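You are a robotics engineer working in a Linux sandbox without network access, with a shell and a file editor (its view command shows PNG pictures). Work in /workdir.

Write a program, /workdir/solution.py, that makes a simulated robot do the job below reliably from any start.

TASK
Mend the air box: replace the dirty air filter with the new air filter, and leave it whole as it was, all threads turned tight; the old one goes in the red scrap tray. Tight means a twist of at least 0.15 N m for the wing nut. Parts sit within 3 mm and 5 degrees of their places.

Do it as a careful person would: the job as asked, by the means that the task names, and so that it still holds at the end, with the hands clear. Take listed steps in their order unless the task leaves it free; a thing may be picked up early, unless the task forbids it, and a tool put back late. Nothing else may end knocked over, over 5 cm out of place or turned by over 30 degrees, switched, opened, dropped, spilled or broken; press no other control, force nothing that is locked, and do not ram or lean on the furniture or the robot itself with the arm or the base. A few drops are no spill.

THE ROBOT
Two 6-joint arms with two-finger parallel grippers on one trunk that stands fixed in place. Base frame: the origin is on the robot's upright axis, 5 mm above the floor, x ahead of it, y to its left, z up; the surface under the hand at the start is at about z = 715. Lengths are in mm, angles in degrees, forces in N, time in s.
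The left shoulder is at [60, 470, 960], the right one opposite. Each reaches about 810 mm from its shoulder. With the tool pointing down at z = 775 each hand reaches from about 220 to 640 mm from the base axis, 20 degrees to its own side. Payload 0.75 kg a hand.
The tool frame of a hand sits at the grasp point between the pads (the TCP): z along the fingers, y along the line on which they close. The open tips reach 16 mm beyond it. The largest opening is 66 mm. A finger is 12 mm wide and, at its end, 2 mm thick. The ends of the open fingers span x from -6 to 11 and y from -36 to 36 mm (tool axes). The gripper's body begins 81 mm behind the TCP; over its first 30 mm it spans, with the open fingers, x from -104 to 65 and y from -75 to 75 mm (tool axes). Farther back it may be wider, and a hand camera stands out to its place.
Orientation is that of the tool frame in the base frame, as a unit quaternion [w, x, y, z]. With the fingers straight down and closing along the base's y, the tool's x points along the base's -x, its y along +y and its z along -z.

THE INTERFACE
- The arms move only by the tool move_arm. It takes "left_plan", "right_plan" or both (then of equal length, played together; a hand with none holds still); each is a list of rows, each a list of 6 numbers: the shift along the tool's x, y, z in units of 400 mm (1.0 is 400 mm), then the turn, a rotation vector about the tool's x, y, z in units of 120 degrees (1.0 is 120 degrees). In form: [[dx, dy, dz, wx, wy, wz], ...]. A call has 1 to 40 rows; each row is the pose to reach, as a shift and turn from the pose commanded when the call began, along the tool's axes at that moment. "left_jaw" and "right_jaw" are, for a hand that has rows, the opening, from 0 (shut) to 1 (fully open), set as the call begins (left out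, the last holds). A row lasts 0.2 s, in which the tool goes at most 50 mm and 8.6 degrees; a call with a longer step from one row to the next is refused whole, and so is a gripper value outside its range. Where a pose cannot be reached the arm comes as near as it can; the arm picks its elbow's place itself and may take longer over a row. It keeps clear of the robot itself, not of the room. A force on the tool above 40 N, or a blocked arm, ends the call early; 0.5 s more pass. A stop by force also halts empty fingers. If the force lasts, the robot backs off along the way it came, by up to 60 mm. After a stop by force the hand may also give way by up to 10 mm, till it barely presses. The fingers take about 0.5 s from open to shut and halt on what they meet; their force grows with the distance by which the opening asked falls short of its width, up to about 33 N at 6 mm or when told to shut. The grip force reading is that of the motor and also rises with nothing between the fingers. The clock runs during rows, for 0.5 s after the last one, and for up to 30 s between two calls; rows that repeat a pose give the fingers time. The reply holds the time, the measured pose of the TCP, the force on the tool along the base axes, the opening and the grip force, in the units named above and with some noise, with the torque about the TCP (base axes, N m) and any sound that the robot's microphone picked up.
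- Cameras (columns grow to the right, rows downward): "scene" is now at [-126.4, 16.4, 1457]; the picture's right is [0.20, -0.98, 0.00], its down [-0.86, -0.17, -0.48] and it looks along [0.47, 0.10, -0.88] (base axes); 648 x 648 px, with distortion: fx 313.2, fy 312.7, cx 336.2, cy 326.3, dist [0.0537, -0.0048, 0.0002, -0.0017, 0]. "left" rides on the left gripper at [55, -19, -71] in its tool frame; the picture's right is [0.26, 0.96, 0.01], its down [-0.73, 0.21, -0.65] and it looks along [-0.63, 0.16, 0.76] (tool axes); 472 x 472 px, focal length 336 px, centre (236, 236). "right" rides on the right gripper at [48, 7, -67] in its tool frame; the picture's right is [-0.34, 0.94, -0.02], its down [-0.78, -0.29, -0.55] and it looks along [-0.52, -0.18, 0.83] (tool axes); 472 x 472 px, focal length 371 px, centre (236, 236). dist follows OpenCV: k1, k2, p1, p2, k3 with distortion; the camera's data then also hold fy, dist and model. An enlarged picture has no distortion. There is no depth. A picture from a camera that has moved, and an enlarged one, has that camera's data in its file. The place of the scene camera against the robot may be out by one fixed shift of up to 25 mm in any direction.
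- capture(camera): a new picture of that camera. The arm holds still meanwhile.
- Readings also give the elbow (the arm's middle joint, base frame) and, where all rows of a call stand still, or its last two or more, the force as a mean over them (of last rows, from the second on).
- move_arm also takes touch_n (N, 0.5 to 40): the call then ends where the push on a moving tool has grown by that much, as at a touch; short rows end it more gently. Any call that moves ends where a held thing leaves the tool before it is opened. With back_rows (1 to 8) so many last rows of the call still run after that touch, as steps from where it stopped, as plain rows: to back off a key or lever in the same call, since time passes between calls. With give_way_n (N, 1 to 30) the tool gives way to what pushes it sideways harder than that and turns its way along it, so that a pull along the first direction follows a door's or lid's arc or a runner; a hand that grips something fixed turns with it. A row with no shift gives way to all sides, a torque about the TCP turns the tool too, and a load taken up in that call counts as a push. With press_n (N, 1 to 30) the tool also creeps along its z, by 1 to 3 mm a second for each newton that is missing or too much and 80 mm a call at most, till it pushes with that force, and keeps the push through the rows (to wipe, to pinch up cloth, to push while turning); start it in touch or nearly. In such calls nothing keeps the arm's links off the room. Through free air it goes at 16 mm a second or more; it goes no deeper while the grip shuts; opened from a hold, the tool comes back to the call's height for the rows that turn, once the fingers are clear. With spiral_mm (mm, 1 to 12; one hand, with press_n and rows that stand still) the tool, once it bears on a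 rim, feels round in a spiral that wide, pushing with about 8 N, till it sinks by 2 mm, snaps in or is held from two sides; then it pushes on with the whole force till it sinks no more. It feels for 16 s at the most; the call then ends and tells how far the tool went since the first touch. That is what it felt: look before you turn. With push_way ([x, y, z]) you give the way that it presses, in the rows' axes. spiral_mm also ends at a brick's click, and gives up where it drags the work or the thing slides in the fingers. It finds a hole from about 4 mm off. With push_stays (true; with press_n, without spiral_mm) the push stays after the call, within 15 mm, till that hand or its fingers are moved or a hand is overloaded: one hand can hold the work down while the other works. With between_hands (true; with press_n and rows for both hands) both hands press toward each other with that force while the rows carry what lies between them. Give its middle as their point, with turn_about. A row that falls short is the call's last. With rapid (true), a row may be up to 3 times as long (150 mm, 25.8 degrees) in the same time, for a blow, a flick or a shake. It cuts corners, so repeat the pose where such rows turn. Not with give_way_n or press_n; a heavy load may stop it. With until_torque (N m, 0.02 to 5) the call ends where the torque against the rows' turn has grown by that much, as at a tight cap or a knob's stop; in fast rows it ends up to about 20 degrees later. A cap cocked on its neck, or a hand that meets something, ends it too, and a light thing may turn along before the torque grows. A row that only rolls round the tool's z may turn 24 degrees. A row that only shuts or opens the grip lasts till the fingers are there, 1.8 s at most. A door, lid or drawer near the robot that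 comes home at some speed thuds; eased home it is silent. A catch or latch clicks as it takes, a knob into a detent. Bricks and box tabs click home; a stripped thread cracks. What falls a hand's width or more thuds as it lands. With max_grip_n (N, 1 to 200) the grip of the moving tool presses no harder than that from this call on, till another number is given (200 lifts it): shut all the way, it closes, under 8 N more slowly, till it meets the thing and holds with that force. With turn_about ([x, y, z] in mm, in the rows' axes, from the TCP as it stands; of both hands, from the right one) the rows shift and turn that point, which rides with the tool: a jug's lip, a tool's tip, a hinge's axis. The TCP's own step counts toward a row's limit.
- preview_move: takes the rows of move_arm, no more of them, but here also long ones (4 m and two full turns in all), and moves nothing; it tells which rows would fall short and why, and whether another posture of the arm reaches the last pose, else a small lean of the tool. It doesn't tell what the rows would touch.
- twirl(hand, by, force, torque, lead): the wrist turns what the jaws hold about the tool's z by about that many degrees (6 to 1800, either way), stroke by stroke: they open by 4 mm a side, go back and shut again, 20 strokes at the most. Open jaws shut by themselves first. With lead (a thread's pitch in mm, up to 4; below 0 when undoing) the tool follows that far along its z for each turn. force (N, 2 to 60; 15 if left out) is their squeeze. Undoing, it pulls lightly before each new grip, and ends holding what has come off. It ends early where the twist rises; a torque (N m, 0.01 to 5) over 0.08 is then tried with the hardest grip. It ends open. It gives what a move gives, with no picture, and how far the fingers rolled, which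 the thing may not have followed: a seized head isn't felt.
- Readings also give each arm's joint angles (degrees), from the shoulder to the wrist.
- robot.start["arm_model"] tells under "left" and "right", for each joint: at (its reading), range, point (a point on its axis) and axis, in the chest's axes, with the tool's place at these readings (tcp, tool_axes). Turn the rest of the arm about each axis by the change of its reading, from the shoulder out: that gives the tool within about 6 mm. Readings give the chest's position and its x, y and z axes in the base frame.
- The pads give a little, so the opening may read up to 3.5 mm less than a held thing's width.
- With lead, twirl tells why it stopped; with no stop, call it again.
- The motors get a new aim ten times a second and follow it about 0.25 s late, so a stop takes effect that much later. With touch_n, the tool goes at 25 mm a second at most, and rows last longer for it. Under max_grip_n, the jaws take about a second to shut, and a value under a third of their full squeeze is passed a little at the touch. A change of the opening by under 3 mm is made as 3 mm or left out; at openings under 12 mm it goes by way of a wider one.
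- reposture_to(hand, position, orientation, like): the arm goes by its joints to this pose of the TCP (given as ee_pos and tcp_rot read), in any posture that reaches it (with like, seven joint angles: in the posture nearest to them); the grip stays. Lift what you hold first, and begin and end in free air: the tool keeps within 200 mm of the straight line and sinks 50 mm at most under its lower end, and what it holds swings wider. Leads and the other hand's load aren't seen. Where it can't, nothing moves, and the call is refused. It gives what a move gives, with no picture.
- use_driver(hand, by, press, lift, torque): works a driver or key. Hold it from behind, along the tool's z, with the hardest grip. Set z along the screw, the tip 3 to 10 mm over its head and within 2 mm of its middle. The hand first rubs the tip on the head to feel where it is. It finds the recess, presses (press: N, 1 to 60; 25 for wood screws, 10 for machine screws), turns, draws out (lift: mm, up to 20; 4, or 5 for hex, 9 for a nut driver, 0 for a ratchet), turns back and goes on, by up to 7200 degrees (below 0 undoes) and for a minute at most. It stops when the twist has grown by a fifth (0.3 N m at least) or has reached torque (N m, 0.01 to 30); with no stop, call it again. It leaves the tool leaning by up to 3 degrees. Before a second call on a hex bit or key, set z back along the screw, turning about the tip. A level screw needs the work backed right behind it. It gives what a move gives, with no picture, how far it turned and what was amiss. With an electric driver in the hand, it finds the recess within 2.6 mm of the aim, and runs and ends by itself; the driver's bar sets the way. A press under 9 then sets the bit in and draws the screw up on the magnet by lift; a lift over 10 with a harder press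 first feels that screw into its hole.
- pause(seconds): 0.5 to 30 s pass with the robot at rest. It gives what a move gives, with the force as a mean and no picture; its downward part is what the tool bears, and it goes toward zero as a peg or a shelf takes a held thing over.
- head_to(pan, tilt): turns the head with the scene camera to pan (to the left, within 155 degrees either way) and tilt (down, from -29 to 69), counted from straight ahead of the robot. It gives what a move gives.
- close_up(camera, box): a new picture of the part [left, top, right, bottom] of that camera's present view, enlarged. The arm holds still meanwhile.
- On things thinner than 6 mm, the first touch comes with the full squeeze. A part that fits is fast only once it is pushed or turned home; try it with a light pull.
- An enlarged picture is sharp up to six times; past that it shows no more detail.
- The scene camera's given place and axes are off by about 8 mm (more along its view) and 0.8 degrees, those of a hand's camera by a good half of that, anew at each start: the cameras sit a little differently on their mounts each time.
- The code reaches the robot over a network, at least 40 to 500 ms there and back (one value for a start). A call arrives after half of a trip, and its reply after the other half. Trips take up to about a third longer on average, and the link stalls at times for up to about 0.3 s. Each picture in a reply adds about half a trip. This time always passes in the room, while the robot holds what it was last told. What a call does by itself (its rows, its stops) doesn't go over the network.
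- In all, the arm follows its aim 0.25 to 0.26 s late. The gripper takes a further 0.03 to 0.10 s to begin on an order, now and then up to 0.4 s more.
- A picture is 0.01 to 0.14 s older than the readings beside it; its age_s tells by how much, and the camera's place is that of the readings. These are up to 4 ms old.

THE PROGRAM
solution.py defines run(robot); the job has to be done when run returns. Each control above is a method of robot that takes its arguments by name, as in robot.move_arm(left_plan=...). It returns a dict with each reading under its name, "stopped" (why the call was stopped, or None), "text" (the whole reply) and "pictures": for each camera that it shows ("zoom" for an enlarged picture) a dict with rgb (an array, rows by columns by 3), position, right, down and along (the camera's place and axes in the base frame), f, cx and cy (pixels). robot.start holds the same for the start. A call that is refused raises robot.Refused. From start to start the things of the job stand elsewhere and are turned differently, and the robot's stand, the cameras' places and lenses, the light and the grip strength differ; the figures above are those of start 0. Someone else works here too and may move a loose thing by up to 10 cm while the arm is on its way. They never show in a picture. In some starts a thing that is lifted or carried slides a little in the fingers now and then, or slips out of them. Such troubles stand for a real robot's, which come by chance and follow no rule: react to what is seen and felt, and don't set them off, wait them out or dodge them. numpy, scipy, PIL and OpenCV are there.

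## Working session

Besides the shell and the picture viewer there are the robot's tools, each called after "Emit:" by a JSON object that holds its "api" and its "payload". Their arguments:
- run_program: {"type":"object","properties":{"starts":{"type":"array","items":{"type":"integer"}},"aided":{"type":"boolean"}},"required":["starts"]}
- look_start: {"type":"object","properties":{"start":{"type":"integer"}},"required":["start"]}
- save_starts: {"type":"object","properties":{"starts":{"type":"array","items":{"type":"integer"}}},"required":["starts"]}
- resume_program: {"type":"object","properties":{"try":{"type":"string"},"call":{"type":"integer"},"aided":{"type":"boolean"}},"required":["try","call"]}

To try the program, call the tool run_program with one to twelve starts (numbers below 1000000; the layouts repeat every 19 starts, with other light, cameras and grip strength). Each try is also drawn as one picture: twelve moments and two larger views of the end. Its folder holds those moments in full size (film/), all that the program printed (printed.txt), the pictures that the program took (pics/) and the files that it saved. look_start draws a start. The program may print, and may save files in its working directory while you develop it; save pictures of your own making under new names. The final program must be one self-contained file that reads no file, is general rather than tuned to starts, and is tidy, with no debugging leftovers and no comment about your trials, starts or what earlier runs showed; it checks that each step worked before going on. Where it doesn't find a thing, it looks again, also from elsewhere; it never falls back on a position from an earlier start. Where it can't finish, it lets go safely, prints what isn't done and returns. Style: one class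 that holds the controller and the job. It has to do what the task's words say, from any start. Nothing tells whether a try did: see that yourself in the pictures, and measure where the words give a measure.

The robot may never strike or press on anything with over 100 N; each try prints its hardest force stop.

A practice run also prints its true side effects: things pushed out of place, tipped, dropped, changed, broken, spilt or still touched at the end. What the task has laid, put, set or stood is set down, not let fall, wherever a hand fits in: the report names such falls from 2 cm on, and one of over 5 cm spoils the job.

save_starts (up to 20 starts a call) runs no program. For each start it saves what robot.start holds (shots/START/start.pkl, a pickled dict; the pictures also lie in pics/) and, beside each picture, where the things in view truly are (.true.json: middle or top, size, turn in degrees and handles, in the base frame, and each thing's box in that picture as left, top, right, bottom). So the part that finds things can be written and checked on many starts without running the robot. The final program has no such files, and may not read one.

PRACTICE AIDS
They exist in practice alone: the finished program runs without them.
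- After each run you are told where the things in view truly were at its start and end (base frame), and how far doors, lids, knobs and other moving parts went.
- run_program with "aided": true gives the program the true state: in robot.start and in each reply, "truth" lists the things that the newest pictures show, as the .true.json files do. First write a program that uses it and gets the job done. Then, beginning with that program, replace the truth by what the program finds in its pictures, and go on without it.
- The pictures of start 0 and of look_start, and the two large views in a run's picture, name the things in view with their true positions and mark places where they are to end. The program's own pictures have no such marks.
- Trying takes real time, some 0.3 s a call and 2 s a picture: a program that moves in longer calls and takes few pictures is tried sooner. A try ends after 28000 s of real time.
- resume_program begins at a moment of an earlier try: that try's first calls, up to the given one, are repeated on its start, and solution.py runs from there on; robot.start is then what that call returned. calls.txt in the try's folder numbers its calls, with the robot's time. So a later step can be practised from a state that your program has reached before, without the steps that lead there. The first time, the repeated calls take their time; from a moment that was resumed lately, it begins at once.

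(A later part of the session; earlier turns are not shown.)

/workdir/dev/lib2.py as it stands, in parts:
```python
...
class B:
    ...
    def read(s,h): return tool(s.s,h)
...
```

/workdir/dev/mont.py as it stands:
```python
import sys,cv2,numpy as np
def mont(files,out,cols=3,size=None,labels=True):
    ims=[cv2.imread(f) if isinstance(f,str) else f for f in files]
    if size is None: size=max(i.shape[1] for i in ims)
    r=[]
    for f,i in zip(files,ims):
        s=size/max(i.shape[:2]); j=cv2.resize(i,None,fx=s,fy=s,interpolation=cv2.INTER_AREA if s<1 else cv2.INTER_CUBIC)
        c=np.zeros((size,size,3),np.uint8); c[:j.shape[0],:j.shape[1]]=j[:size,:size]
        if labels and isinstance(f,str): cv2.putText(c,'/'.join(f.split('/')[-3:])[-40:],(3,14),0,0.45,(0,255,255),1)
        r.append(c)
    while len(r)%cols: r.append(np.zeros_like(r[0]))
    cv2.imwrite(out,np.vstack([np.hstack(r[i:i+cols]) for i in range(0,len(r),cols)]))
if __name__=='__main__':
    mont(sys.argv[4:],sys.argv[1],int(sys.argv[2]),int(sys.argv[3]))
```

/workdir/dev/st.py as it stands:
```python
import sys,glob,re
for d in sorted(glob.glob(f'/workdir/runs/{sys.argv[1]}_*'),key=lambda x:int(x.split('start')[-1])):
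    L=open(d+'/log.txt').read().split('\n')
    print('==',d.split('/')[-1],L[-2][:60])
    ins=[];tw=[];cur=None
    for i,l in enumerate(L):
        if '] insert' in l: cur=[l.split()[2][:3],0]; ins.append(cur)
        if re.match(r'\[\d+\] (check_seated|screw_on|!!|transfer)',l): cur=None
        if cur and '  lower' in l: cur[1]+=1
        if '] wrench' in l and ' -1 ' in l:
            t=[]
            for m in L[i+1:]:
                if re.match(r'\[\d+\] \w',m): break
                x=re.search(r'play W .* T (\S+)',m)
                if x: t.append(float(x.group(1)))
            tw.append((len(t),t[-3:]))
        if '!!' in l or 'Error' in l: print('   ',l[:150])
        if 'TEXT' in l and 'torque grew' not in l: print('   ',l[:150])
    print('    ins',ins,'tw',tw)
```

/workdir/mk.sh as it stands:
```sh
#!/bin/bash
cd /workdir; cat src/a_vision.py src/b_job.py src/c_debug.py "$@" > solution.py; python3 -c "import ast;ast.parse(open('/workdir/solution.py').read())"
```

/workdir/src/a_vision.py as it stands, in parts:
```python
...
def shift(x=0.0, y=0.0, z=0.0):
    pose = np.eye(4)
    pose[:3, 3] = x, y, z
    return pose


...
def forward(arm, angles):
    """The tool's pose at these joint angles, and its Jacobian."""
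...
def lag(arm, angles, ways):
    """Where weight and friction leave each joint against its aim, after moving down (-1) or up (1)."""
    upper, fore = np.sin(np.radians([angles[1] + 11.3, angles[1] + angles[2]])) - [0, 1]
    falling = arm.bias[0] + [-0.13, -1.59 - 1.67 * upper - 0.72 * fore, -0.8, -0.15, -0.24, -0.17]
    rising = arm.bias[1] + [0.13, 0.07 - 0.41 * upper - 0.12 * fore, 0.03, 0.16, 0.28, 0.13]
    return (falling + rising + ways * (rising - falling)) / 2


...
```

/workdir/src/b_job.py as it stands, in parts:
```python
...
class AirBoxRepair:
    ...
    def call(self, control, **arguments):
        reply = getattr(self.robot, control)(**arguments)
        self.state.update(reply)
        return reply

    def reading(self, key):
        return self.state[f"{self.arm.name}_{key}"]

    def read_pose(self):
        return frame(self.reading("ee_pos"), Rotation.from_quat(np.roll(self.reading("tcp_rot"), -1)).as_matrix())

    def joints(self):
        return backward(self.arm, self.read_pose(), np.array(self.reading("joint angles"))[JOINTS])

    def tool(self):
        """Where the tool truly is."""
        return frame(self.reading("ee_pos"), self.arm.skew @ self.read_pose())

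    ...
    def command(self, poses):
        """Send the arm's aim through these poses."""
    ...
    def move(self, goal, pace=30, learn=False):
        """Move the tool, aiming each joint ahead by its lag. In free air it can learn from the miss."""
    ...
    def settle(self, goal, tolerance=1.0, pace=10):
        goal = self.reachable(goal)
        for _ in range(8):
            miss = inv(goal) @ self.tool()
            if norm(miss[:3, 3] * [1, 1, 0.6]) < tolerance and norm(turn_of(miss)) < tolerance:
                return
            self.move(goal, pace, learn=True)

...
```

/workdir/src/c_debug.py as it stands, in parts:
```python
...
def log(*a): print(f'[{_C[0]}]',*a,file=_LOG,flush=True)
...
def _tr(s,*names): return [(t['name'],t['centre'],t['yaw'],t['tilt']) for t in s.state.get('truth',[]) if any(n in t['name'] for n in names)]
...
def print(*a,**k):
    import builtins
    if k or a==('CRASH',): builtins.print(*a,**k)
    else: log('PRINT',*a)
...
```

```bash
cd /workdir; python3 - <<'E'
s=open('dev/st.py').read()
s=s.replace("""        if 'TEXT' in l and 'torque grew' not in l: print('   ',l[:150])""","""        if 'out of reach' in l: oor+=1
        elif 'TEXT' in l and 'torque grew' not in l and 'left the tool' not in l and 'passed its limit' not in l: print('   ',l[:130])""")
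s=s.replace("ins=[];","oor=0;ins=[];").replace("'tw',tw)","'tw',tw,'oor',oor)").replace("print('   ',l[:150])","print('   ',l.replace('InterruptedError','')[:130])")
open('dev/st.py','w').write(s)
E
awk -F'[][]' '$2>=440 && $2<=514' runs/018_start2/log.txt | cut -c1-170
```

```text
[444]   settle poor [ 0.6  0.3 -0.3 -0.1  0.   0. ]
[445]   lower 17.0 xy [0.7 1.3] [1.3, 2.5, 10.7]
[446]   #81 sight_hold_cover q 0.84 at [  5.    0.6  59.7 180.  179.6] chg [ 0.2  0.5 -0.2  0.   0.2 -0. ]
[446]   sight_hold True [ 4.9  0.2 -0.3] tilt [-0.4  0.2]
[448]   #82 sight_hold_cover q 0.84 at [   5.1   -0.    59.9 -180.   179.6] chg [ 0.1 -0.6  0.3  0.  -0.1  0.1]
[448]   sight_hold True [ 5.  -0.4 -0.1] tilt [-0.4  0.1]
[449]   #83 misalignment_cover q 0.43 at [274.6 -21.7 722.3  85.5   0. ] chg [ 0.2 -2.8 -0.   0.   0.   0.1]
[449]   #84 misalignment_cover q 0.93 at [275.1 -20.1 781.7  85.6   0.1] chg [ 0.7  1.5 -0.   0.  -0.   0.1]
[449]   misalignment [ 0.  0.  0. -0. -0.  0.]
[452]   lower 15.2 xy [1.1 3. ] [-6.8, -13.1, 10.0]
[453]   #85 sight_hold_cover q 0.84 at [  5.7   0.3  60.1 180.  179.1] chg [ 0.5  0.3  0.1 -0.   0.7 -0. ]
[453]   sight_hold True [ 4.8 -0.1  0.1] tilt [-0.4  0.8]
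[458]   lower 14.0 xy [0.9 2. ] [-0.6, 0.5, 11.7]
[459]   #86 sight_hold_cover q 0.84 at [  5.7   0.1  59.9 180.  178.9] chg [ 0.1 -0.1 -0.1 -0.2  0.2 -0. ]
[459]   sight_hold True [ 4.7 -0.5 -0.1] tilt [-0.6  1. ]
[463]   lower 14.0 xy [0.6 1.4] [-2.3, -2.4, 13.4]
[464]   #87 sight_hold_cover q 0.85 at [  5.7   0.6  59.5 180.  178.8] chg [-0.   0.5 -0.4  0.   0.1  0. ]
[464]   sight_hold True [ 4.6 -0.  -0.4] tilt [-0.6  1.1]
[469]   lower 14.2 xy [0.3 0.3] [-5.2, -11.8, 12.7]
[470]   #88 sight_hold_cover q 0.87 at [   5.8    0.6   59.8 -180.   178.9] chg [ 0.1  0.   0.3  0.  -0.1  0.1]
[470]   sight_hold True [ 4.8  0.  -0.2] tilt [-0.6  1. ]
[479]   settle poor [ 0.5 -0.3  0.9 -0.1  0.2 -0.1]
[481]   lower 13.7 xy [0.3 2.8] [2.2, 5.5, 15.3]
[482]   #89 sight_hold_cover q 0.88 at [   6.2    0.2   59.6 -180.   178.6] chg [ 0.4 -0.4 -0.3  0.1  0.4 -0. ]
[482]   sight_hold True [ 4.8 -0.3 -0.4] tilt [-0.5  1.3]
[489]   lower -0.0 xy [-0.9  0.2] [2.4, 1.9, 3.5]
[490]   #90 sight_hold_cover q 0.84 at [  5.9   0.4  60.  180.  178.9] chg [-0.2  0.2  0.4  0.  -0.4 -0. ]
[490]   sight_hold True [ 5.  -0.1 -0. ] tilt [-0.5  0.9]
[493] check_seated cover right t 814.1
[496]   #91 check_seated_cover q 0.46 at [286.3 -21.4 723.2  89.7   0. ] chg [11.9 -2.5 -0.  -0.  -0.   4.2]
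[496]   #92 check_seated_cover q 0.97 at [272.9 -21.1 763.2  85.6   0.3] chg [-13.4   0.3  -0.    0.3  -0.1  -4.1]
[496] !! transfer InterruptedError('the cover does not sit right') 
[496] PRINT Starting over: the cover does not sit right.
[496] transfer cover box right t 820.4
[496]   route cover right lean 0 [274.4 -18.9 763.2  85.5   0. ] box
[499]   #93 sight_airbox q 0.17 at [275.4 -18.8 726.8  85.9   1.7] chg [ 1.   0.1  3.6  1.7 -0.3  0.4]
[499]   #94 sight_airbox q 0.31 at [ 214.9 -134.7  723.    -4.6    0.1] chg [ -59.5 -115.8   -0.2    0.1    0.1  -90.1]
[499] !! transfer InterruptedError('the air box is not where it was') 
[499] PRINT Starting over: the air box is not where it was.
[502] find air box right t 834.9
[506]   #95 spot_by_scene_airbox q 0.15 at [247.6 -20.2 723.2  89.6   0. ] chg [-2.8 -1.4 -0.  -0.   0.   4.2]
[507]   #96 spot_by_scene_airbox q 0.14 at [247.4 -43.  723.2  89.7   0. ] chg [-3.  11.9  0.   0.   0.   4.2]
[508]   #97 spot_by_scene_airbox q 0.05 at [219.8 -56.9 723.2 103.9   0. ] chg [ -6.6  -2.   -0.   -0.   -0.  -11.6]
[509]   #98 spot_by_scene_airbox q 0.14 at [211.5 -17.1 723.2  85.5   0. ] chg [-2.9 -4.3 -0.   0.   0.  -0. ]
[511]   #99 spot_by_scene_airbox q 0.19 at [249.2 189.8 723.2  89.    0. ] chg [-7.3 -1.3  0.   0.   0.   3.5]
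[512]   #100 spot_by_scene_airbox q 0.18 at [249.2 189.9 723.2  89.    0. ] chg [10.8 22.8  0.  -0.   0.  13.5]
[513]   #101 spot_by_scene_airbox q 0.19 at [249.2 189.8 723.2  89.    0. ] chg [-7.3 16.7  0.  -0.   0.  -6.5]
[514]   #102 spot_by_scene_airbox q 0.09 at [272.9 189.4 723.2  61.6   0. ] chg [10.5 10.3 -0.  -0.   0.   6.1]
[514] !! find RuntimeError('cannot find the air box') 
[514] Traceback (most recent call last):
[514] END real 815 cpu 34
```

```bash
cd /workdir; awk -F'[][]' '$2>=395 && $2<=444' runs/018_start2/log.txt | cut -c1-150; cd runs/018_start2; python3 ../../dev/mont.py /tmp/m.png 3 520 075_* 079_* 080_* 083_* 091_* 092_* ; ls 07[2-9]*
```

```text
[400]   lower 1.9 xy [0.2 0.3] [-2.0, -1.7, 11.0]
[401]   #70 sight_hold_newfilter q 0.87 at [  4.4   0.6  54.7 179.8 179.2] chg [-0.1  0.2 -0.1  0.1 -0.6 -0.3]
[401]   sight_hold True [5.1 0.5 6.7] tilt [-0.1 -0.8]
[404] check_seated new filter right t 671.9
[408]   #71 check_seated_newfilter q 0.69 at [275.2 -21.4 721.1  85.5   0. ] chg [ 1.4 -1.6 -0.   0.   0.  -0.1]
[408]   #72 check_seated_newfilter q 0.93 at [278.9 -20.  735.1  86.5   2.5] chg [ 3.6  1.3 -0.   0.5 -2.5  1.1]
[408] persist cover box right t 679.8
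[408] transfer cover box right t 679.8
[408]   route cover right lean 0 [273.8 -19.8 761.1  85.6   0. ] box
[411]   #73 sight_airbox q 0.84 at [274.9 -20.  720.8  85.5   0.4] chg [ 1.1 -0.1 -0.3  0.2  0.3 -0.1]
[413]   #74 sight_airbox q 0.79 at [275.  -19.9 720.3  85.5   0.5] chg [-0.8  0.9 -0.4 -0.5 -0.2  0. ]
[413] close_in cover right t 691.3
[415]   #75 sight_cover q 0.99 at [402.1 -48.9 722.5  89.8   0.5] chg [ 1.6  0.2  0.6 -0.1 -0.5 -0.1]
[418]   #76 sight_cover q 0.98 at [400.8 -48.7 722.6  89.8   0. ] chg [-0.1 -0.1  0.1  0.  -0.   0. ]
[426] insert cover right t 713.1
[429]   #77 sight_hold_cover q 0.84 at [   4.9    0.3   59.9 -180.   179.7] chg [ 0.3  0.3  0.2 -0.3 -0.2  0. ]
[429]   sight_hold True [ 5.1  0.  -0.1] tilt [-0.3 -0.2]
[435]   #78 sight_hold_cover q 0.83 at [  4.9   0.2  59.9 180.  179.6] chg [-0.  -0.1 -0.  -0.1  0.1 -0. ]
[435]   sight_hold True [ 5.  -0.3 -0.1] tilt [-0.4 -0.1]
[436]   #79 misalignment_cover q 0.45 at [275.6 -21.6 720.3  85.5   0. ] chg [ 1.2 -2.7  0.   0.   0.  -0. ]
[436]   #80 misalignment_cover q 0.95 at [274.9 -20.9 781.2  85.7   0.4] chg [-0.2  1.5 -0.   0.  -0.   0.2]
[436]   misalignment [ 0. -0.  0. -0. -0.  0.]
[444]   settle poor [ 0.6  0.3 -0.3 -0.1  0.   0. ]
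072_check_seated_newfilter.jpg
073_sight_airbox.jpg
074_sight_airbox.jpg
075_sight_cover.jpg
076_sight_cover.jpg
077_sight_hold_cover.jpg
078_sight_hold_cover.jpg
079_misalignment_cover.jpg
```

View /tmp/m.png

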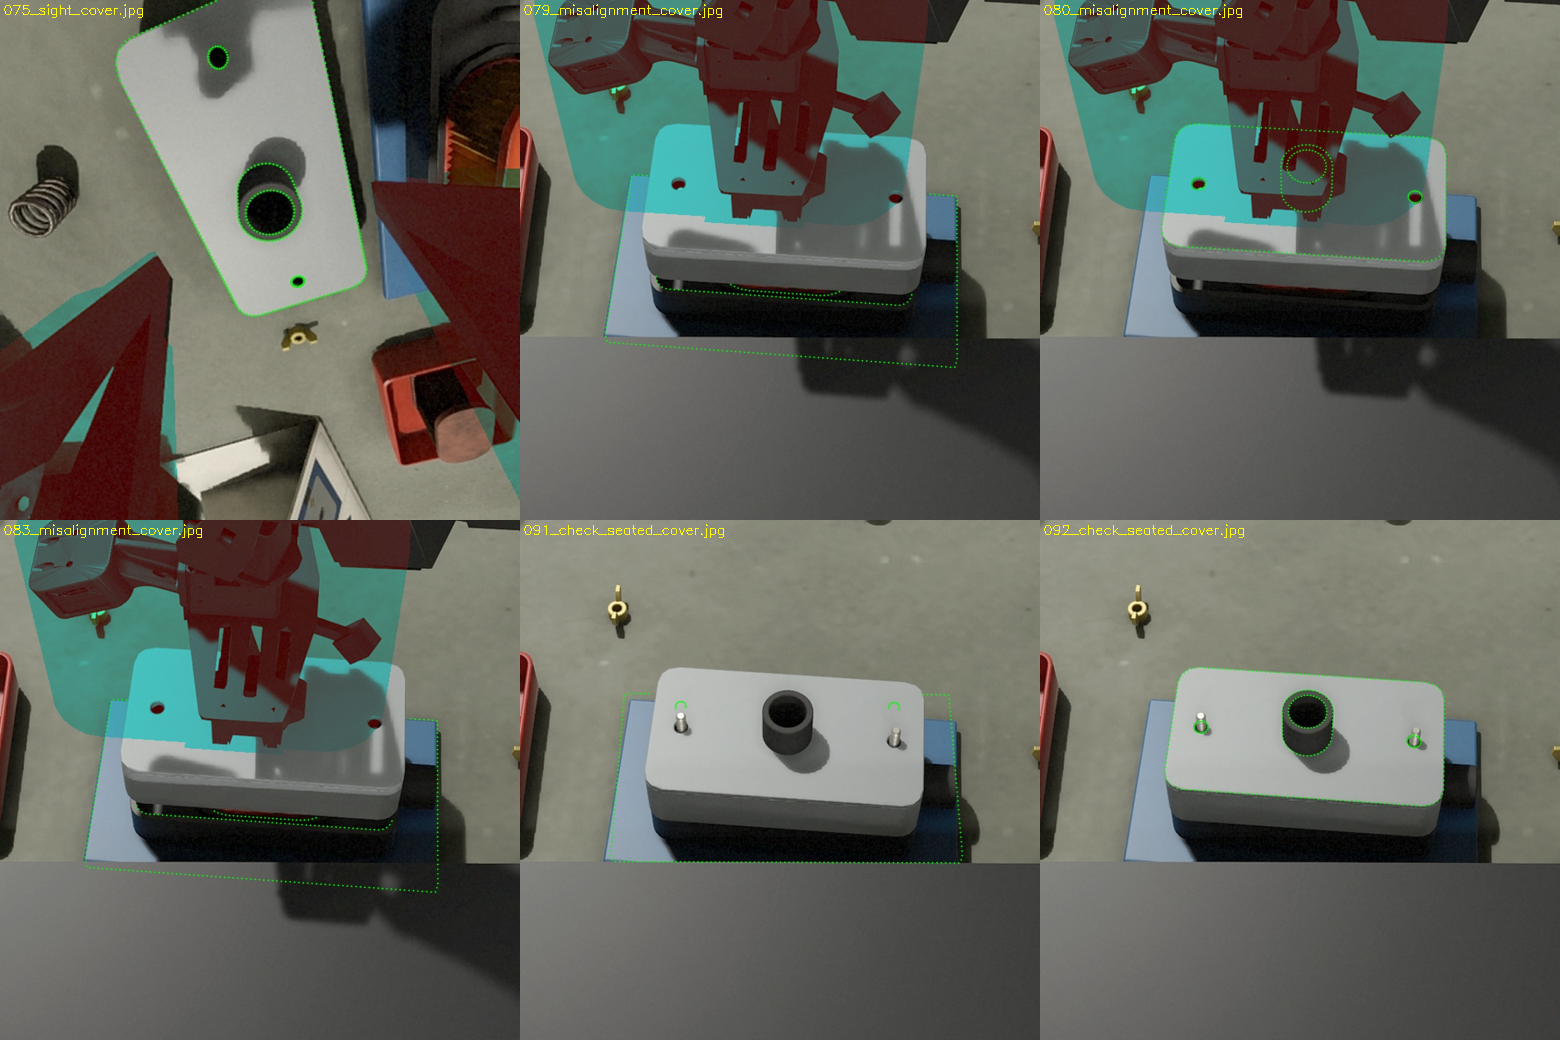

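```bash
cd /workdir; L(){ awk -F'[][]' -v a=$2 -v b=$3 '($2>=a && $2<=b) || (/TRUTH/ && p>=a && p<=b){print} {if($2+0>0 && !/TRUTH/)p=$2}' runs/$1/log.txt | cut -c1-${4:-150}; }; declare -f L > dev/L.sh; L 018_start6 452 521 260
```

```text
[454]   #80 sight_firstwingnut q 0.90 at [ 430.7   77.3  717.9 -105.8    1. ] chg [ 0.4  0.5  0.2 -0.7  0.8  4.9]
[463]   grip 12.4 32.9 [429.6  73.2 737.3]
[464] insert first wing nut left t 767.1
[467]   #81 sight_hold_firstwingnut q 0.83 at [  5.1  -0.1  18.7 179.6 179.7] chg [-0.  -0.1 -0.5 -0.  -0.6 -0.4]
[467]   sight_hold True [ 5.2 -0.1  0.2] tilt [-0.  -0.3]
[468]   #82 sight_hold_firstwingnut q 0.83 at [  5.2  -0.2  18.6 179.6 179.7] chg [ 0.1 -0.1 -0.1 -0.  -0.  -0.1]
[468]   sight_hold True [ 5.3 -0.2  0.1] tilt [-0.1 -0.3]
[468]   #83 sight_airbox q 0.83 at [281.3   0.3 719.6  82.3   2.4] chg [-10.9   6.9   5.1   0.1   2.4  -0.5]
[468]   sight_stud [-0. -0. -0.]
[473]   lower 4.0 xy [ 1.  -0.5] [1.4, 0.0, 11.4]
[474]   #84 sight_hold_firstwingnut q 0.83 at [   5.3   -1.    16.6 -175.8  178.9] chg [ 0.1 -0.8 -2.  -0.2 -0.7  4.7]
[474]   sight_hold True [ 5.7 -1.1 -1.9] tilt [-0.2 -1.1]
[477]   #85 sight_hold_firstwingnut q 0.89 at [   4.6   -0.3   18.4 -177.3  178.5] chg [-0.7  0.7  1.8 -0.1 -0.4 -1.5]
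[477]   sight_hold True [ 5.1 -0.4 -0.1] tilt [-0.4 -1.5]
[477]   #86 sight_airbox q 0.70 at [286.3  -1.3 720.3  82.3   0.6] chg [-0.3 -1.4  0.4 -0.5  0.2  0. ]
[477]   sight_stud [-0.  0. -0.]
[485]   lower 3.1 xy [ 1.2 -0.7] [5.0, -5.6, 15.8]
[486]   #87 sight_hold_firstwingnut q 0.83 at [   4.2    1.3   20.1 -179.5  178.6] chg [-0.4  1.6  1.7  0.   0.2 -2.2]
[486]   sight_hold True [4.6 1.2 1.6] tilt [-0.4 -1.3]
[488] screw_on first wing nut left t 802.1
[491]   #88 sight_firstwingnut q 0.34 at [ 303.9   62.   805.4 -169.4    0. ] chg [  5.8   0.1  -1.7   0.   -0.  -74. ]
[491]   #89 sight_firstwingnut q 0.34 at [ 304.5   62.2  804.6 -169.4    0. ] chg [  6.4   0.3  -2.5   0.   -0.  -74. ]
[491] !! screw_on InterruptedError('the first wing nut is not where it was') 
      TRUTH [('black air box', [285.0, -2.0, 763.0], -97.0, 0), ('new air filter', [286.0, -1.0, 759.0], -97.0, 0), ('grey air box cover', [286.0, -2.0, 790.0], -98.0, 0), ('wing nut', [308.0, 59.0, 803.0], 80.0, 122), ('wing nut', [309.0, -178.0, 726.0], 88.0
[491] PRINT Starting over: the first wing nut is not where it was.
[494] find first wing nut left t 810.2
[498]   #90 spot_by_scene_firstwingnut q 0.49 at [ 358.8   57.2  719.7 -100.5    0. ] chg [ 0.8  0.3  0.   0.   0.  -5.1]
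[499]   #91 spot_by_scene_firstwingnut q 0.45 at [ 358.8   58.5  719.7 -101.6    0. ] chg [ 0.7 -3.4  0.   0.   0.  23.8]
[500]   #92 spot_by_scene_firstwingnut q 0.49 at [360.   58.4 719.7 -91.4   0. ] chg [  4.5   6.5   0.    0.    0.  -26.1]
[501]   #93 spot_by_scene_firstwingnut q 0.35 at [347.   52.  719.7 -37.6   0. ] chg [-13.5   2.6  -0.   -0.    0.  -12.2]
[503]   #94 spot_by_scene_firstwingnut q 0.51 at [ 358.8   57.2  719.7 -100.4    0. ] chg [ 0.8  0.3  0.   0.   0.  -5.1]
[504]   #95 spot_by_scene_firstwingnut q 0.96 at [ 311.6 -184.9  719.7  -92.4    0. ] chg [ 1.   0.6 -0.   0.  -0.  -7.1]
[504] fasten first wing nut left t 814.7
[504] transfer first wing nut box left t 814.7
[504]   route first wing nut left lean 0 [295.3  63.3 805.7 -97.7   0. ] box
[505] close_in first wing nut left t 824.3
[508]   #96 sight_firstwingnut q 0.93 at [ 316.1 -172.5  712.7  -93.5    1.1] chg [ 4.6 12.5 -7.   0.3 -1.1 -4.1]
[511]   #97 sight_firstwingnut q 0.95 at [ 314.2 -173.6  715.4  -92.7    0.7] chg [-0.  -0.7  3.  -0.4 -0.6  6.8]
[520]   lower 9.5 xy [2.4 2. ] [-9.7, 26.2, 16.0]
[520] !! transfer InterruptedError('the fingers met something at the first wing nut') 
      TRUTH [('black air box', [282.0, 4.0, 763.0], -98.0, 0), ('new air filter', [284.0, 4.0, 759.0], -98.0, 0), ('grey air box cover', [282.0, 4.0, 790.0], -97.0, 0), ('wing nut', [306.0, 64.0, 803.0], 80.0, 122), ('wing nut', [309.0, -178.0, 726.0], 88.0, 0
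[520] PRINT Starting over: the fingers met something at the first wing nut.
```

```bash
cd /workdir; . dev/L.sh; L 018_start8 448 480 330; echo; L 018_start4 288 301 230;  L 018_start4 350 372 400
```

```text
[449]   #84 sight_firstwingnut q 0.56 at [ 297.1  184.7  711.7 -160.4    0.6] chg [ 1.6  0.6 -1.5  0.6  0.   7.5]
[455]   lower 4.6 xy [ 0.6 -0.5] [1.4, 1.4, 21.1]
[462]   TEXT stopped in row 3 (left hand): the force on the tool passed its limit at 40 N (the readings are from after the stop); the commanded pose is now the measured one ['stopped in row 3 (left hand): the force on the tool passed its limit at 40 N (the readings are from after the stop); the commanded pose is now the measured
[462] !! transfer InterruptedError('the arm was stopped: stopped in row 3 (left hand): the force on the tool passed its limit at 40 N (the readings are from after the stop); the commanded pose is now the measured one') 
      TRUTH [('black air box', [293.0, 41.0, 763.0], -89.0, 0), ('new air filter', [294.0, 42.0, 759.0], -90.0, 0), ('grey air box cover', [294.0, 41.0, 790.0], -89.0, 0), ('wing nut', [300.0, 189.0, 726.0], 12.0, 0), ('wing nut', [330.0, -139.0, 726.0], 118.0, 0), ('dirty air filter', [293.0, 312.0, 749.0], -80.0, 0), ('red scr
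[462] PRINT Starting over: the arm was stopped: stopped in row 3 (left hand): the force on the tool passed its limit at 40 N (the readings are from after the stop); the commanded pose is now the measured one.
[465] fasten first wing nut left t 779.0
[465] transfer first wing nut box left t 779.0
[465]   route first wing nut left lean 0 [ 288.2  100.7  802.8 -163.5    0. ] box
[465] close_in first wing nut left t 779.0
[469]   #85 sight_firstwingnut q 0.53 at [ 297.9  185.4  708.8 -166.1    0.3] chg [ 0.7  1.4 -3.  -0.2  0.  -8.7]
[469]   #86 sight_firstwingnut q 0.48 at [ 299.   185.4  707.1 -162.2    0.2] chg [ 1.8  1.3 -4.6 -0.  -0.2 -1.8]
[469] !! transfer InterruptedError('the first wing nut is not where it was') 
      TRUTH [('black air box', [293.0, 41.0, 763.0], -89.0, 0), ('new air filter', [294.0, 42.0, 759.0], -90.0, 0), ('grey air box cover', [294.0, 41.0, 790.0], -89.0, 0), ('wing nut', [300.0, 189.0, 726.0], 12.0, 0), ('wing nut', [330.0, -139.0, 726.0], 118.0, 0), ('dirty air filter', [293.0, 312.0, 749.0], -80.0, 0), ('red scr
[469] PRINT Starting over: the first wing nut is not where it was.
[472] find first wing nut left t 788.9
[476]   #87 spot_by_scene_firstwingnut q 0.85 at [ 294.3  186.4  716.8 -167.8    0. ] chg [-0.4 -0.2 -0.   0.   0.   2.6]
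[476] fasten first wing nut left t 793.5
[476] transfer first wing nut box left t 793.5
[476]   route first wing nut left lean 0 [ 288.2  100.7  802.8 -178.5    0. ] box
[477] close_in first wing nut left t 798.2
[479]   #88 sight_firstwingnut q 0.70 at [ 295.4  183.4  716.8 -163.9    2. ] chg [ 1.1 -3.  -0.  -2.  -0.2  0.9]

[291]   #50 sight_hold_secondwingnut q 0.94 at [ -0.2   0.2  20.8 -89.9 179.6] chg [ 0.4  0.2  0.5 -0.3  0.   0.1]
[291]   sight_hold True [-0.2  0.1  2.3] tilt [-0.3 -0.1]
[299]   TEXT stopped in row 6 (left hand): the force on the tool passed its limit at 43 N (the readings are from after the stop); the commanded pose is now the measured one ['stopped in row 6 (left hand): the force on the tool pas
[299] !! transfer InterruptedError('the arm was stopped: stopped in row 6 (left hand): the force on the tool passed its limit at 43 N (the readings are from after the stop); the commanded pose is now the measured one') 
      TRUTH [('black air box', [403.0, 38.0, 766.0], -160.0, 0), ('new air filter', [416.0, -225.0, 749.0], 11.0, 0), ('grey air box cover', [403.0, 38.0, 794.0], -160.0, 0), ('wing nut', [542.0, 146.0, 729.0], 103.0, 0), ('wing n
[299] PRINT Starting over: the arm was stopped: stopped in row 6 (left hand): the force on the tool passed its limit at 43 N (the readings are from after the stop); the commanded pose is now the measured one.
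[299] transfer second wing nut table left t 464.3
[299]   route second wing nut left lean 0 [ 320.   500.   722.6 -120.     0. ] table
[299] set_down second wing nut table left t 464.3
[358]   grip 46.1 31.0 [408.1  41.9 785.5]
[359] set_down dirty filter tray left t 572.0
[360]   TEXT stopped in row 6 (left hand): the held thing left the tool; the commanded pose is now the measured one ['stopped in row 6 (left hand): the held thing left the tool; the commanded pose is now the measured one']
[360] !! transfer InterruptedError('the dirty filter slipped out of the fingers') 
      TRUTH [('black air box', [403.0, 38.0, 766.0], -160.0, 0), ('new air filter', [416.0, -225.0, 749.0], 11.0, 0), ('grey air box cover', [371.0, 169.0, 754.0], -164.0, 0), ('wing nut', [542.0, 146.0, 729.0], 103.0, 0), ('wing nut', [321.0, 498.0, 729.0], 45.0, 0), ('dirty air filter', [402.0, 39.0, 763.0], -161.0, 0), ('red scrap tray', [347.0, 324.0, 738.0], -66.0, 0)]
[360] PRINT Starting over: the dirty filter slipped out of the fingers.
[363] find dirty filter left t 578.9
[367]   #59 spot_by_scene_dirtyfilter q 0.76 at [414.1  42.7 722.6  19.4   0. ] chg [-1.8  2.2  0.   0.  -0.  -0.2]
[367] transfer dirty filter tray left t 583.5
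[367]   route dirty filter left lean 0 [344.5 323.7 726.6 -66.2   0. ] tray
[370]   #60 sight_scraptray q 0.97 at [345.1 324.5 718.6 113.7   1.1] chg [ 0.6  0.8 -4.   0.7 -0.8 -0.1]
[370] close_in dirty filter left t 590.9
```

```bash
cd /workdir/runs; python3 ../dev/mont.py /tmp/m.png 3 520 018_start8/084_* 018_start8/085_* 018_start6/083_* 018_start6/086_* 018_start6/087_* 018_start6/088_*
```

```text
(no output)
```

View /tmp/m.png

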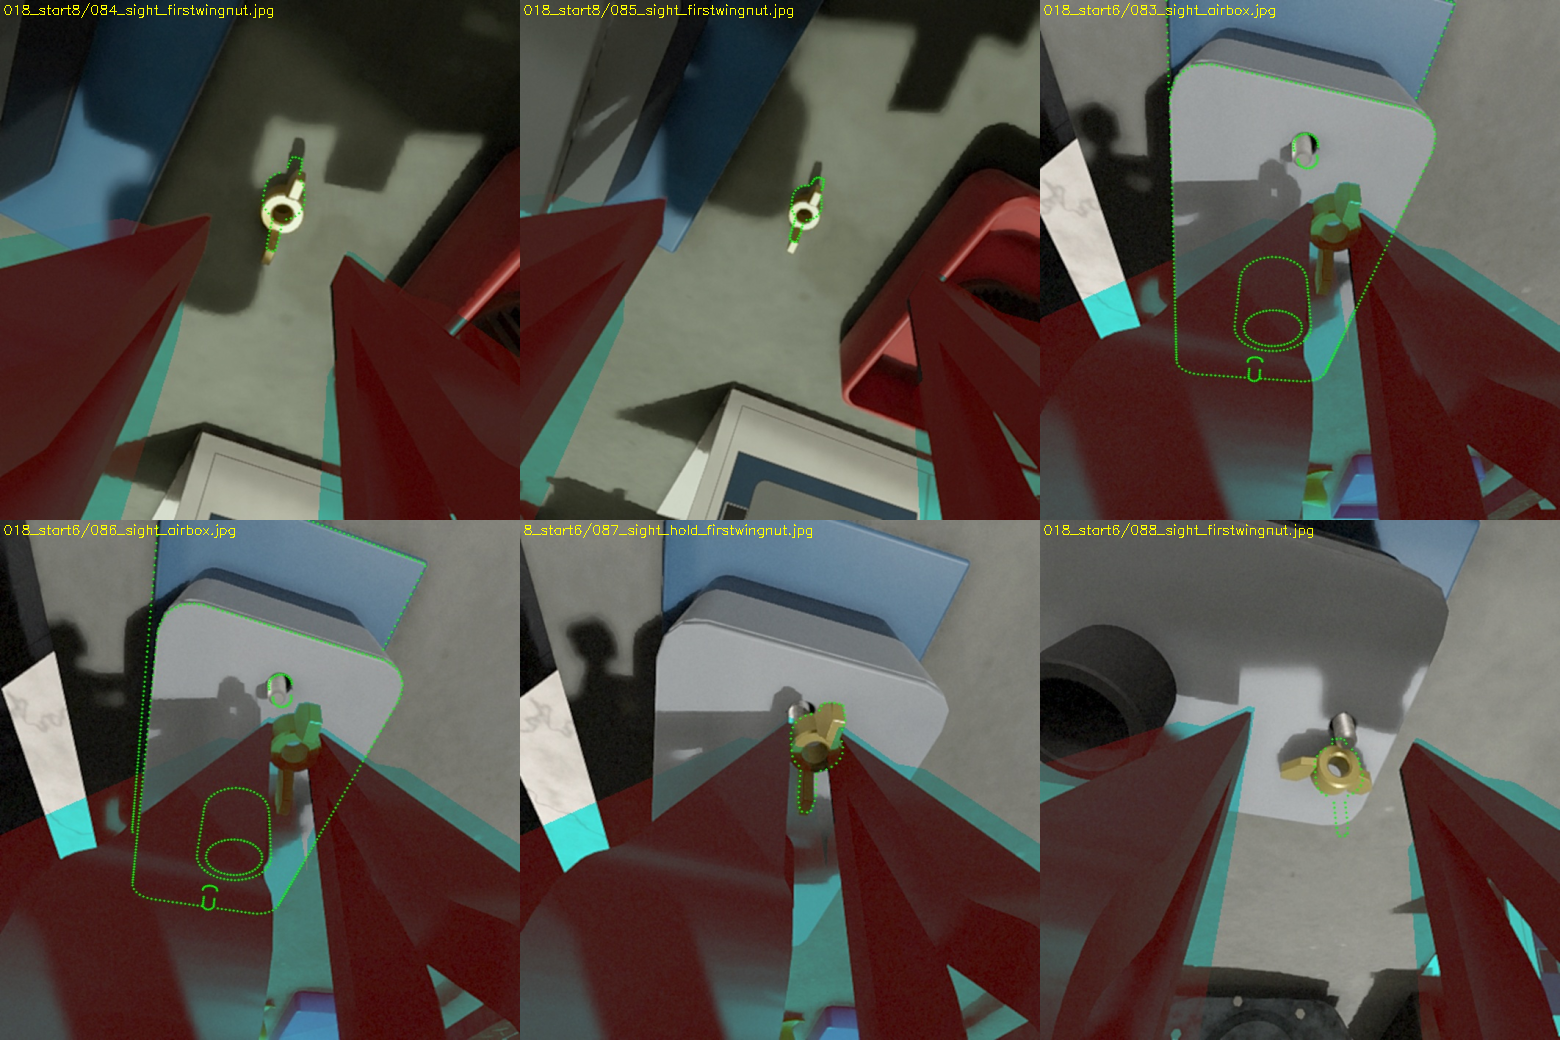

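```bash
cd /workdir; . dev/L.sh; grep -n "insert new" runs/018_start7/log.txt runs/018_start4/log.txt | cut -c1-90; L 018_start7 490 560 140 | grep -v "sight_hold_"; echo ...; L 018_start7 648 700 140 | grep -v "sight_hold_"
```

```text
runs/018_start7/log.txt:174:[457] insert new filter right t 660.3
runs/018_start7/log.txt:263:[648] insert new filter right t 896.6
runs/018_start4/log.txt:180:[429] insert new filter right t 698.0
[491]   lower 3.8 xy [-1.3  0.6] [-4.0, -2.6, 9.8]
[492]   sight_hold True [ 2.4 -0.2  7.7] tilt [-0.1 -0.9]
[501]   settle poor [-2.6 -0.5  1.  -0.1 -0.4 -0. ]
[503]   lower 4.8 xy [-2.3  0.9] [-14.6, -8.4, 13.7]
[504]   sight_hold True [ 2.6 -0.3  7.6] tilt [-0.9 -1.3]
[513]   settle poor [-0.6  0.6  0.5 -0.1 -0.1 -0.1]
[514]   lower 8.9 xy [0.7 0.2] [-18.9, -18.0, 10.1]
[515]   sight_hold True [ 2.6 -0.   7.4] tilt [-1.4 -4.3]
[524]   settle poor [ 1.4  0.8 -0.9 -0.1  0.2 -0.1]
[526]   lower 4.4 xy [1.3 0.4] [-9.5, -12.4, 11.4]
[527]   sight_hold True [ 2.6 -0.2  7.4] tilt [-2.2 -4.9]
[536]   settle poor [ 0.1 -1.6 -1.1  0.2  0.1 -0.1]
[538]   lower 5.7 xy [2.1 0.2] [-0.1, -1.1, 16.4]
[539]   sight_hold True [ 2.7 -0.   7.4] tilt [-2.9 -5.4]
[548]   settle poor [ 0.5  0.4 -0.5  0.1  0.   0. ]
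[550]   lower 6.3 xy [1.4 1.4] [-8.0, -9.1, 11.8]
[551]   sight_hold True [ 2.4 -0.1  7.4] tilt [-3.5 -5.8]
[557]   lower 6.2 xy [-0.4  1.2] [-11.1, -11.8, 12.4]
[558]   sight_hold True [2.9 0.4 6.1] tilt [-3.  -4.4]
[560]   sight_hold True [ 2.4 -0.3  7.1] tilt [-3.9 -6. ]
...
[648] !! transfer InterruptedError('the new filter does not go into its seat') 
      TRUTH [('black air box', [406.0, -72.0, 761.0], -176.0, 0), ('new air filter', [410.0, -77.0, 772.0], 4.0, 3), ('grey air box cover', 
[648] PRINT Starting over: the new filter does not go into its seat.
[648] transfer new filter box right t 896.6
[648]   route new filter right lean 13 [400.2 -70.2 732.5   4.3   0. ] box
[648] insert new filter right t 896.6
[651]   sight_hold True [ 3.  -0.1  6.6] tilt [ -4.5 -12.2]
[661]   sight_hold True [ 3.1 -0.1  7. ] tilt [ -4.4 -12.3]
[662]   #102 misalignment_newfilter q 0.70 at [402.2 -69.2 718.5   4.5   0. ] chg [ 2.   1.   0.  -0.  -0.   0.2]
[662]   #103 misalignment_newfilter q 0.00 at [403.  -69.4 746.2   4.8   0.3] chg [ 0.  0.  0. -0.  0. -0.]
[662]   misalignment [-0.  0. -0.  0.  0. -0.]
[670]   lower 5.4 xy [1.2 1.6] [-4.2, -2.8, 9.1]
[671]   sight_hold True [ 3.  -0.6  6.9] tilt [ -4.2 -13.6]
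[673]   sight_hold True [3.2 0.2 6.8] tilt [ -3.9 -13.6]
[674]   #106 misalignment_newfilter q 0.71 at [402.4 -69.1 718.2   4.6   0. ] chg [ 2.2  1.1  0.  -0.  -0.   0.3]
[674]   #107 misalignment_newfilter q 0.00 at [402.5 -69.3 742.5   4.6   0.4] chg [ 0.  0.  0. -0. -0. -0.]
[674]   misalignment [ 0.  0. -0.  0.  0. -0.]
[676]   lower 5.3 xy [2.5 1.9] [-3.7, -6.8, 9.3]
[677]   sight_hold True [ 3.6 -0.1  6.7] tilt [ -4.3 -15.5]
[684]   lower 5.2 xy [2.1 1.5] [1.8, 0.3, 10.5]
[685]   sight_hold True [ 4.  -0.4  6.7] tilt [ -4.5 -18.5]
[690]   lower 2.7 xy [2.7 0.2] [-0.7, -3.6, 4.4]
[691]   sight_hold True [3.5 0.2 6.7] tilt [ -4.3 -18.4]
[694] check_seated new filter right t 957.1
[699]   #111 check_seated_newfilter q 0.76 at [401.9 -69.3 717.5   4.1   0. ] chg [ 1.7  0.9 -0.   0.   0.  -0.2]
[699]   #112 check_seated_newfilter q 0.65 at [401.1 -68.8 731.5   3.5   0.8] chg [-0.7  0.5  0.  -0.8  0.1 -0.6]
[699] persist cover box right t 967.2
[699] transfer cover box right t 967.2
[699]   route cover right lean 0 [400.2 -70.2 757.5   4.3   0. ] box
```

```bash
cd /workdir; . dev/L.sh; L 018_start7 432 490 140 | grep -v "sight_hold_"; echo; L 018_start4 405 490 130 | grep -v "sight_hold"; cd runs;  python3 ../dev/mont.py /tmp/m.png 3 520 018_start7/103_* $(ls 018_start4/*misalign*new* | sed -n '2p;4p')
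```

```text
[433] persist new filter box left t 615.2
[433] transfer new filter box left t 615.2
[433]   route new filter right lean 0 [399.6 -70.  728.7   3.7   0. ] box
[441]   #67 sight_airbox q 0.84 at [400.1 -74.  712.9   3.9   0.9] chg [ 0.5 -4.  -1.8 -0.8  0.4  0.2]
[444]   #68 sight_airbox q 0.82 at [400.3 -70.3 713.1   4.3   0.1] chg [-1.2  0.9  0.5 -0.1 -0.1  0.4]
[444] close_in new filter right t 640.2
[447]   #69 sight_newfilter q 0.91 at [ 437.8 -312.3  716.   -12.9    1. ] chg [-0.2  2.4  1.7 -1.   0.3  2.2]
[449]   #70 sight_newfilter q 0.97 at [ 437.5 -310.8  715.6  -12.8    1.5] chg [-0.8 -0.7 -0.5 -1.5  0.3  0.1]
[456]   grip 46.2 33.5 [ 435.2 -307.   763.6]
[457] insert new filter right t 660.3
[460]   sight_hold True [2.6 0.3 5.2] tilt [0.9 0.1]
[470]   sight_hold True [3.  0.3 4.9] tilt [ 0.8 -0.4]
[471]   #74 misalignment_newfilter q 0.69 at [398.8 -72.2 713.1   4.2   0. ] chg [-1.3 -2.   0.  -0.  -0.  -0.1]
[471]   #75 misalignment_newfilter q 0.88 at [399.1 -72.8 741.4   3.9   0.4] chg [-0.9 -0.1  0.  -0.   0.   0. ]
[471]   misalignment [ 0.9  0.1 -0.   0.  -0.  -0. ]
[477]   lower 5.8 xy [0.8 1.1] [-7.8, -9.5, 10.2]
[478]   sight_hold True [2.4 0.7 7.1] tilt [1.2 0.2]
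[480]   sight_hold True [2.7 0.1 8. ] tilt [ 0.8 -1. ]
[481]   #78 misalignment_newfilter q 0.67 at [399.6 -72.3 711.7   4.2   0. ] chg [-0.5 -2.1  0.  -0.  -0.  -0.1]
[481]   #79 misalignment_newfilter q 0.88 at [398.1 -73.2 736.9   4.    1.4] chg [-2.8 -0.3 -0.  -0.  -0.  -0.4]
[481]   misalignment [ 2.8  0.1 -0.   0.  -0.   0.4]
[489]   settle poor [-0.6 -1.2 -0.9 -0.1 -0.1 -0.4]

[408]   #64 sight_airbox q 0.96 at [401.3  35.3 720.2  20.2   0.4] chg [-3.7 -4.5 -2.4 -0.1 -0.4 -0.2]
[415]   #65 sight_airbox q 0.92 at [402.5  33.8 719.   18.9   0.9] chg [ 2.5 -1.8 -1.   0.5  0.8 -1.3]
[415] close_in new filter right t 673.4
[417]   #66 sight_newfilter q 0.94 at [ 416.4 -229.5  721.     8.5    1.3] chg [-0.  -5.5 -1.3  0.6 -1.1 -2.3]
[419]   #67 sight_newfilter q 0.96 at [ 415.8 -230.8  720.3    8.3    1.4] chg [ 1.8 -0.2 -0.5  0.2 -1.4 -0.2]
[428]   grip 46.1 31.2 [ 418.1 -231.   769.3]
[429] insert new filter right t 698.0
[443]   #71 misalignment_newfilter q 0.76 at [406.2  41.4 719.1  20.2   0. ] chg [ 2.6  8.4  0.  -0.  -0.   1.3]
[443]   #72 misalignment_newfilter q 0.76 at [406.   40.7 736.9  18.4   0. ] chg [-0.3 -0.1  0.  -0.   0.  -1.3]
[443]   misalignment [ 0.3  0.  -0.   0.  -0.   1.3]
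[447]   lower 6.9 xy [-0.2  0.4] [-0.4, 0.8, 16.3]
[451]   #75 misalignment_newfilter q 0.76 at [405.8  41.4 720.   19.8   0. ] chg [ 2.1  8.4  0.  -0.  -0.   0.9]
[451]   #76 misalignment_newfilter q 0.81 at [406.1  40.3 744.8  17.8   0.2] chg [ 0.  -1.   0.  -0.   0.  -3.4]
[451]   misalignment [ 0.2  0.9  0.   0.  -0.   3.4]
[456]   lower 7.9 xy [2.4 3.2] [6.1, 9.9, 12.8]
[462]   lower 6.8 xy [2.1 2.2] [-9.9, -14.2, 8.7]
[468]   lower 6.0 xy [1.2 2. ] [4.6, 5.8, 8.5]
[474]   lower 6.0 xy [1.5 2.3] [1.7, 2.8, 8.0]
[480]   lower 6.4 xy [2.4 3.6] [-5.4, -9.2, 7.6]
[490]   lower -0.0 xy [ 0.7 -0.3] [-10.0, -17.1, 4.4]
```

View /tmp/m.png

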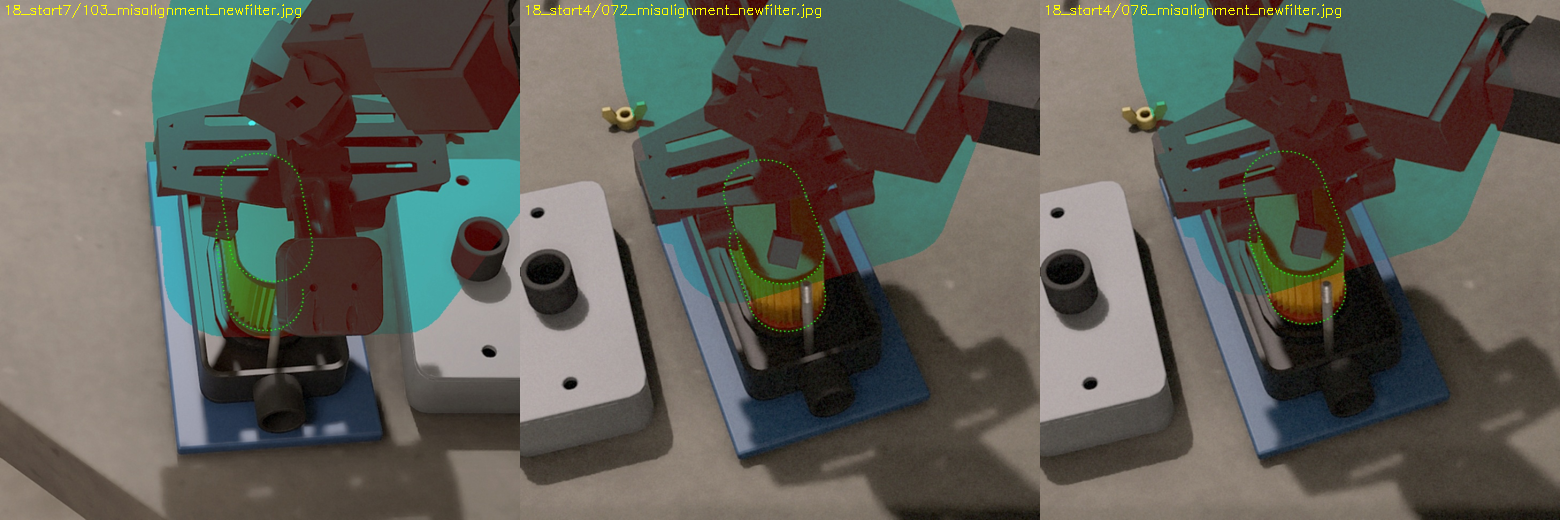

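```bash
cd /workdir; cat > dev/r3.py <<'E'
def _main(job):
    s=job
    s.arm=[a for a in s.arms if s.state[a.name+'_finger_force']>15][0]; s.arm.out=True
    s.call('pause',seconds=.5); top=s.tool()
    a=s.joints(); s.arm.command=forward(s.arm,a+lag(s.arm,a,-1))[0]
    r=s.call('move_arm',**{s.arm.name+'_plan':[[0,0,-k/400,0,0,0] for k in (5,10,15,20)]},touch_n=0.5)
    s.arm.command=s.read_pose() if r['stopped'] else s.arm.command@shift(z=-20)
    for k in range(3): s.move(shift(z=15)@top,10,learn=True); s.move(top,10,learn=True)
    nm='filter' if s.reading('opening')>40 else 'cover' if s.reading('opening')>20 else 'nut'
    if nm=='nut': top=shift(z=-17)@top
    for off in ((0,0),(3,0),(-3,0),(0,3),(0,-3)):
        s.settle(shift(*off)@top,.7,5); t=s.state['time']
        r=s.call('move_arm',**{s.arm.name+'_plan':[[0]*6]*5},press_n=10,spiral_mm=6)
        log('OFF',off,'dt %.0f'%(s.state['time']-t),(s.tool()-top)[:3,3],s.reading('wrist_force'))
        s.call('capture',camera='scene'); log(_tr(s,'black air','new air' if nm=='filter' else nm))
        r=s.call('move_arm',**{s.arm.name+'_plan':[[0,0,-k/400,0,0,0] for k in (5,10,15,20)]},touch_n=0.5)
        if not r['stopped']: log('NOSTOP')
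        s.arm.command=s.read_pose()
        s.move(shift(z=top[2,3]+3-s.tool()[2,3])@s.tool(),3)
E
./mk.sh dev/r3.py; grep -n -A1 -E "^ *(469|470) " runs/018_start7/calls.txt | cut -c1-150 | head -4; head -3 runs/018_start7/calls.txt | cut -c1-150
```

```text
469:469 683.6 s move_arm
470:470 683.7 s capture
471-471 683.9 s close_up
1 1.8 s reposture_to
2 3.9 s reposture_to
3 5.1 s head_to
```

Emit:
{"api": "resume_program", "payload": {"try": "018_start7", "call": 470, "aided": true}}

```text
start 7: the program ran to its end; ended at 819 s after 45 calls; force stops 0; side effects: ab filter is still touched; picture: runs/019_start7/film.png
truly, at the start (base frame, mm): black air box middle [461.0, 10.0, 761.0], turned -176.0 degrees; new air filter middle [437.0, -312.0, 744.0], turned -14.0 degrees; grey air box cover middle [461.0, 10.0, 789.0], turned -176.0 degrees; wing nut middle [525.0, 15.0, 804.0], turned -176.0 degrees; wing nut middle [398.0, 6.0, 804.0], turned -176.0 degrees; scrap top [671.0, 255.0, 720.0], turned -103.0 degrees; red scrap tray middle [671.0, 255.0, 733.0], turned -103.0 degrees
truly, at the end (base frame, mm): black air box middle [400.0, -75.0, 761.0], turned -176.0 degrees; new air filter middle [398.0, -76.0, 772.0], turned 3.0 degrees; grey air box cover middle [402.0, -202.0, 749.0], turned 179.0 degrees; wing nut middle [541.0, -202.0, 724.0], turned 89.0 degrees; wing nut middle [311.0, -314.0, 724.0], turned 84.0 degrees; dirty air filter middle [677.0, 267.0, 748.0], turned -179.0 degrees; scrap top [671.0, 255.0, 720.0], turned -103.0 degrees; valve spring middle [578.0, -306.0, 735.0], turned -143.0 degrees; small rag middle [697.0, -335.0, 894.0], its own corners [[668.0, -273.0, 886.0], [639.0, -344.0, 873.0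], [725.0, -396.0, 905.0], [760.0, -323.0, 897.0]], 79% lying open; narrow oily rag middle [774.0, -269.0, 897.0], its own corners [[708.0, -230.0, 883.0], [722.0, -326.0, 891.0], [833.0, -307.0, 917.0], [817.0, -210.0, 911.0]], 76% lying open; red scrap tray middle [671.0, 255.0, 733.0], turned -103.0 degrees
```

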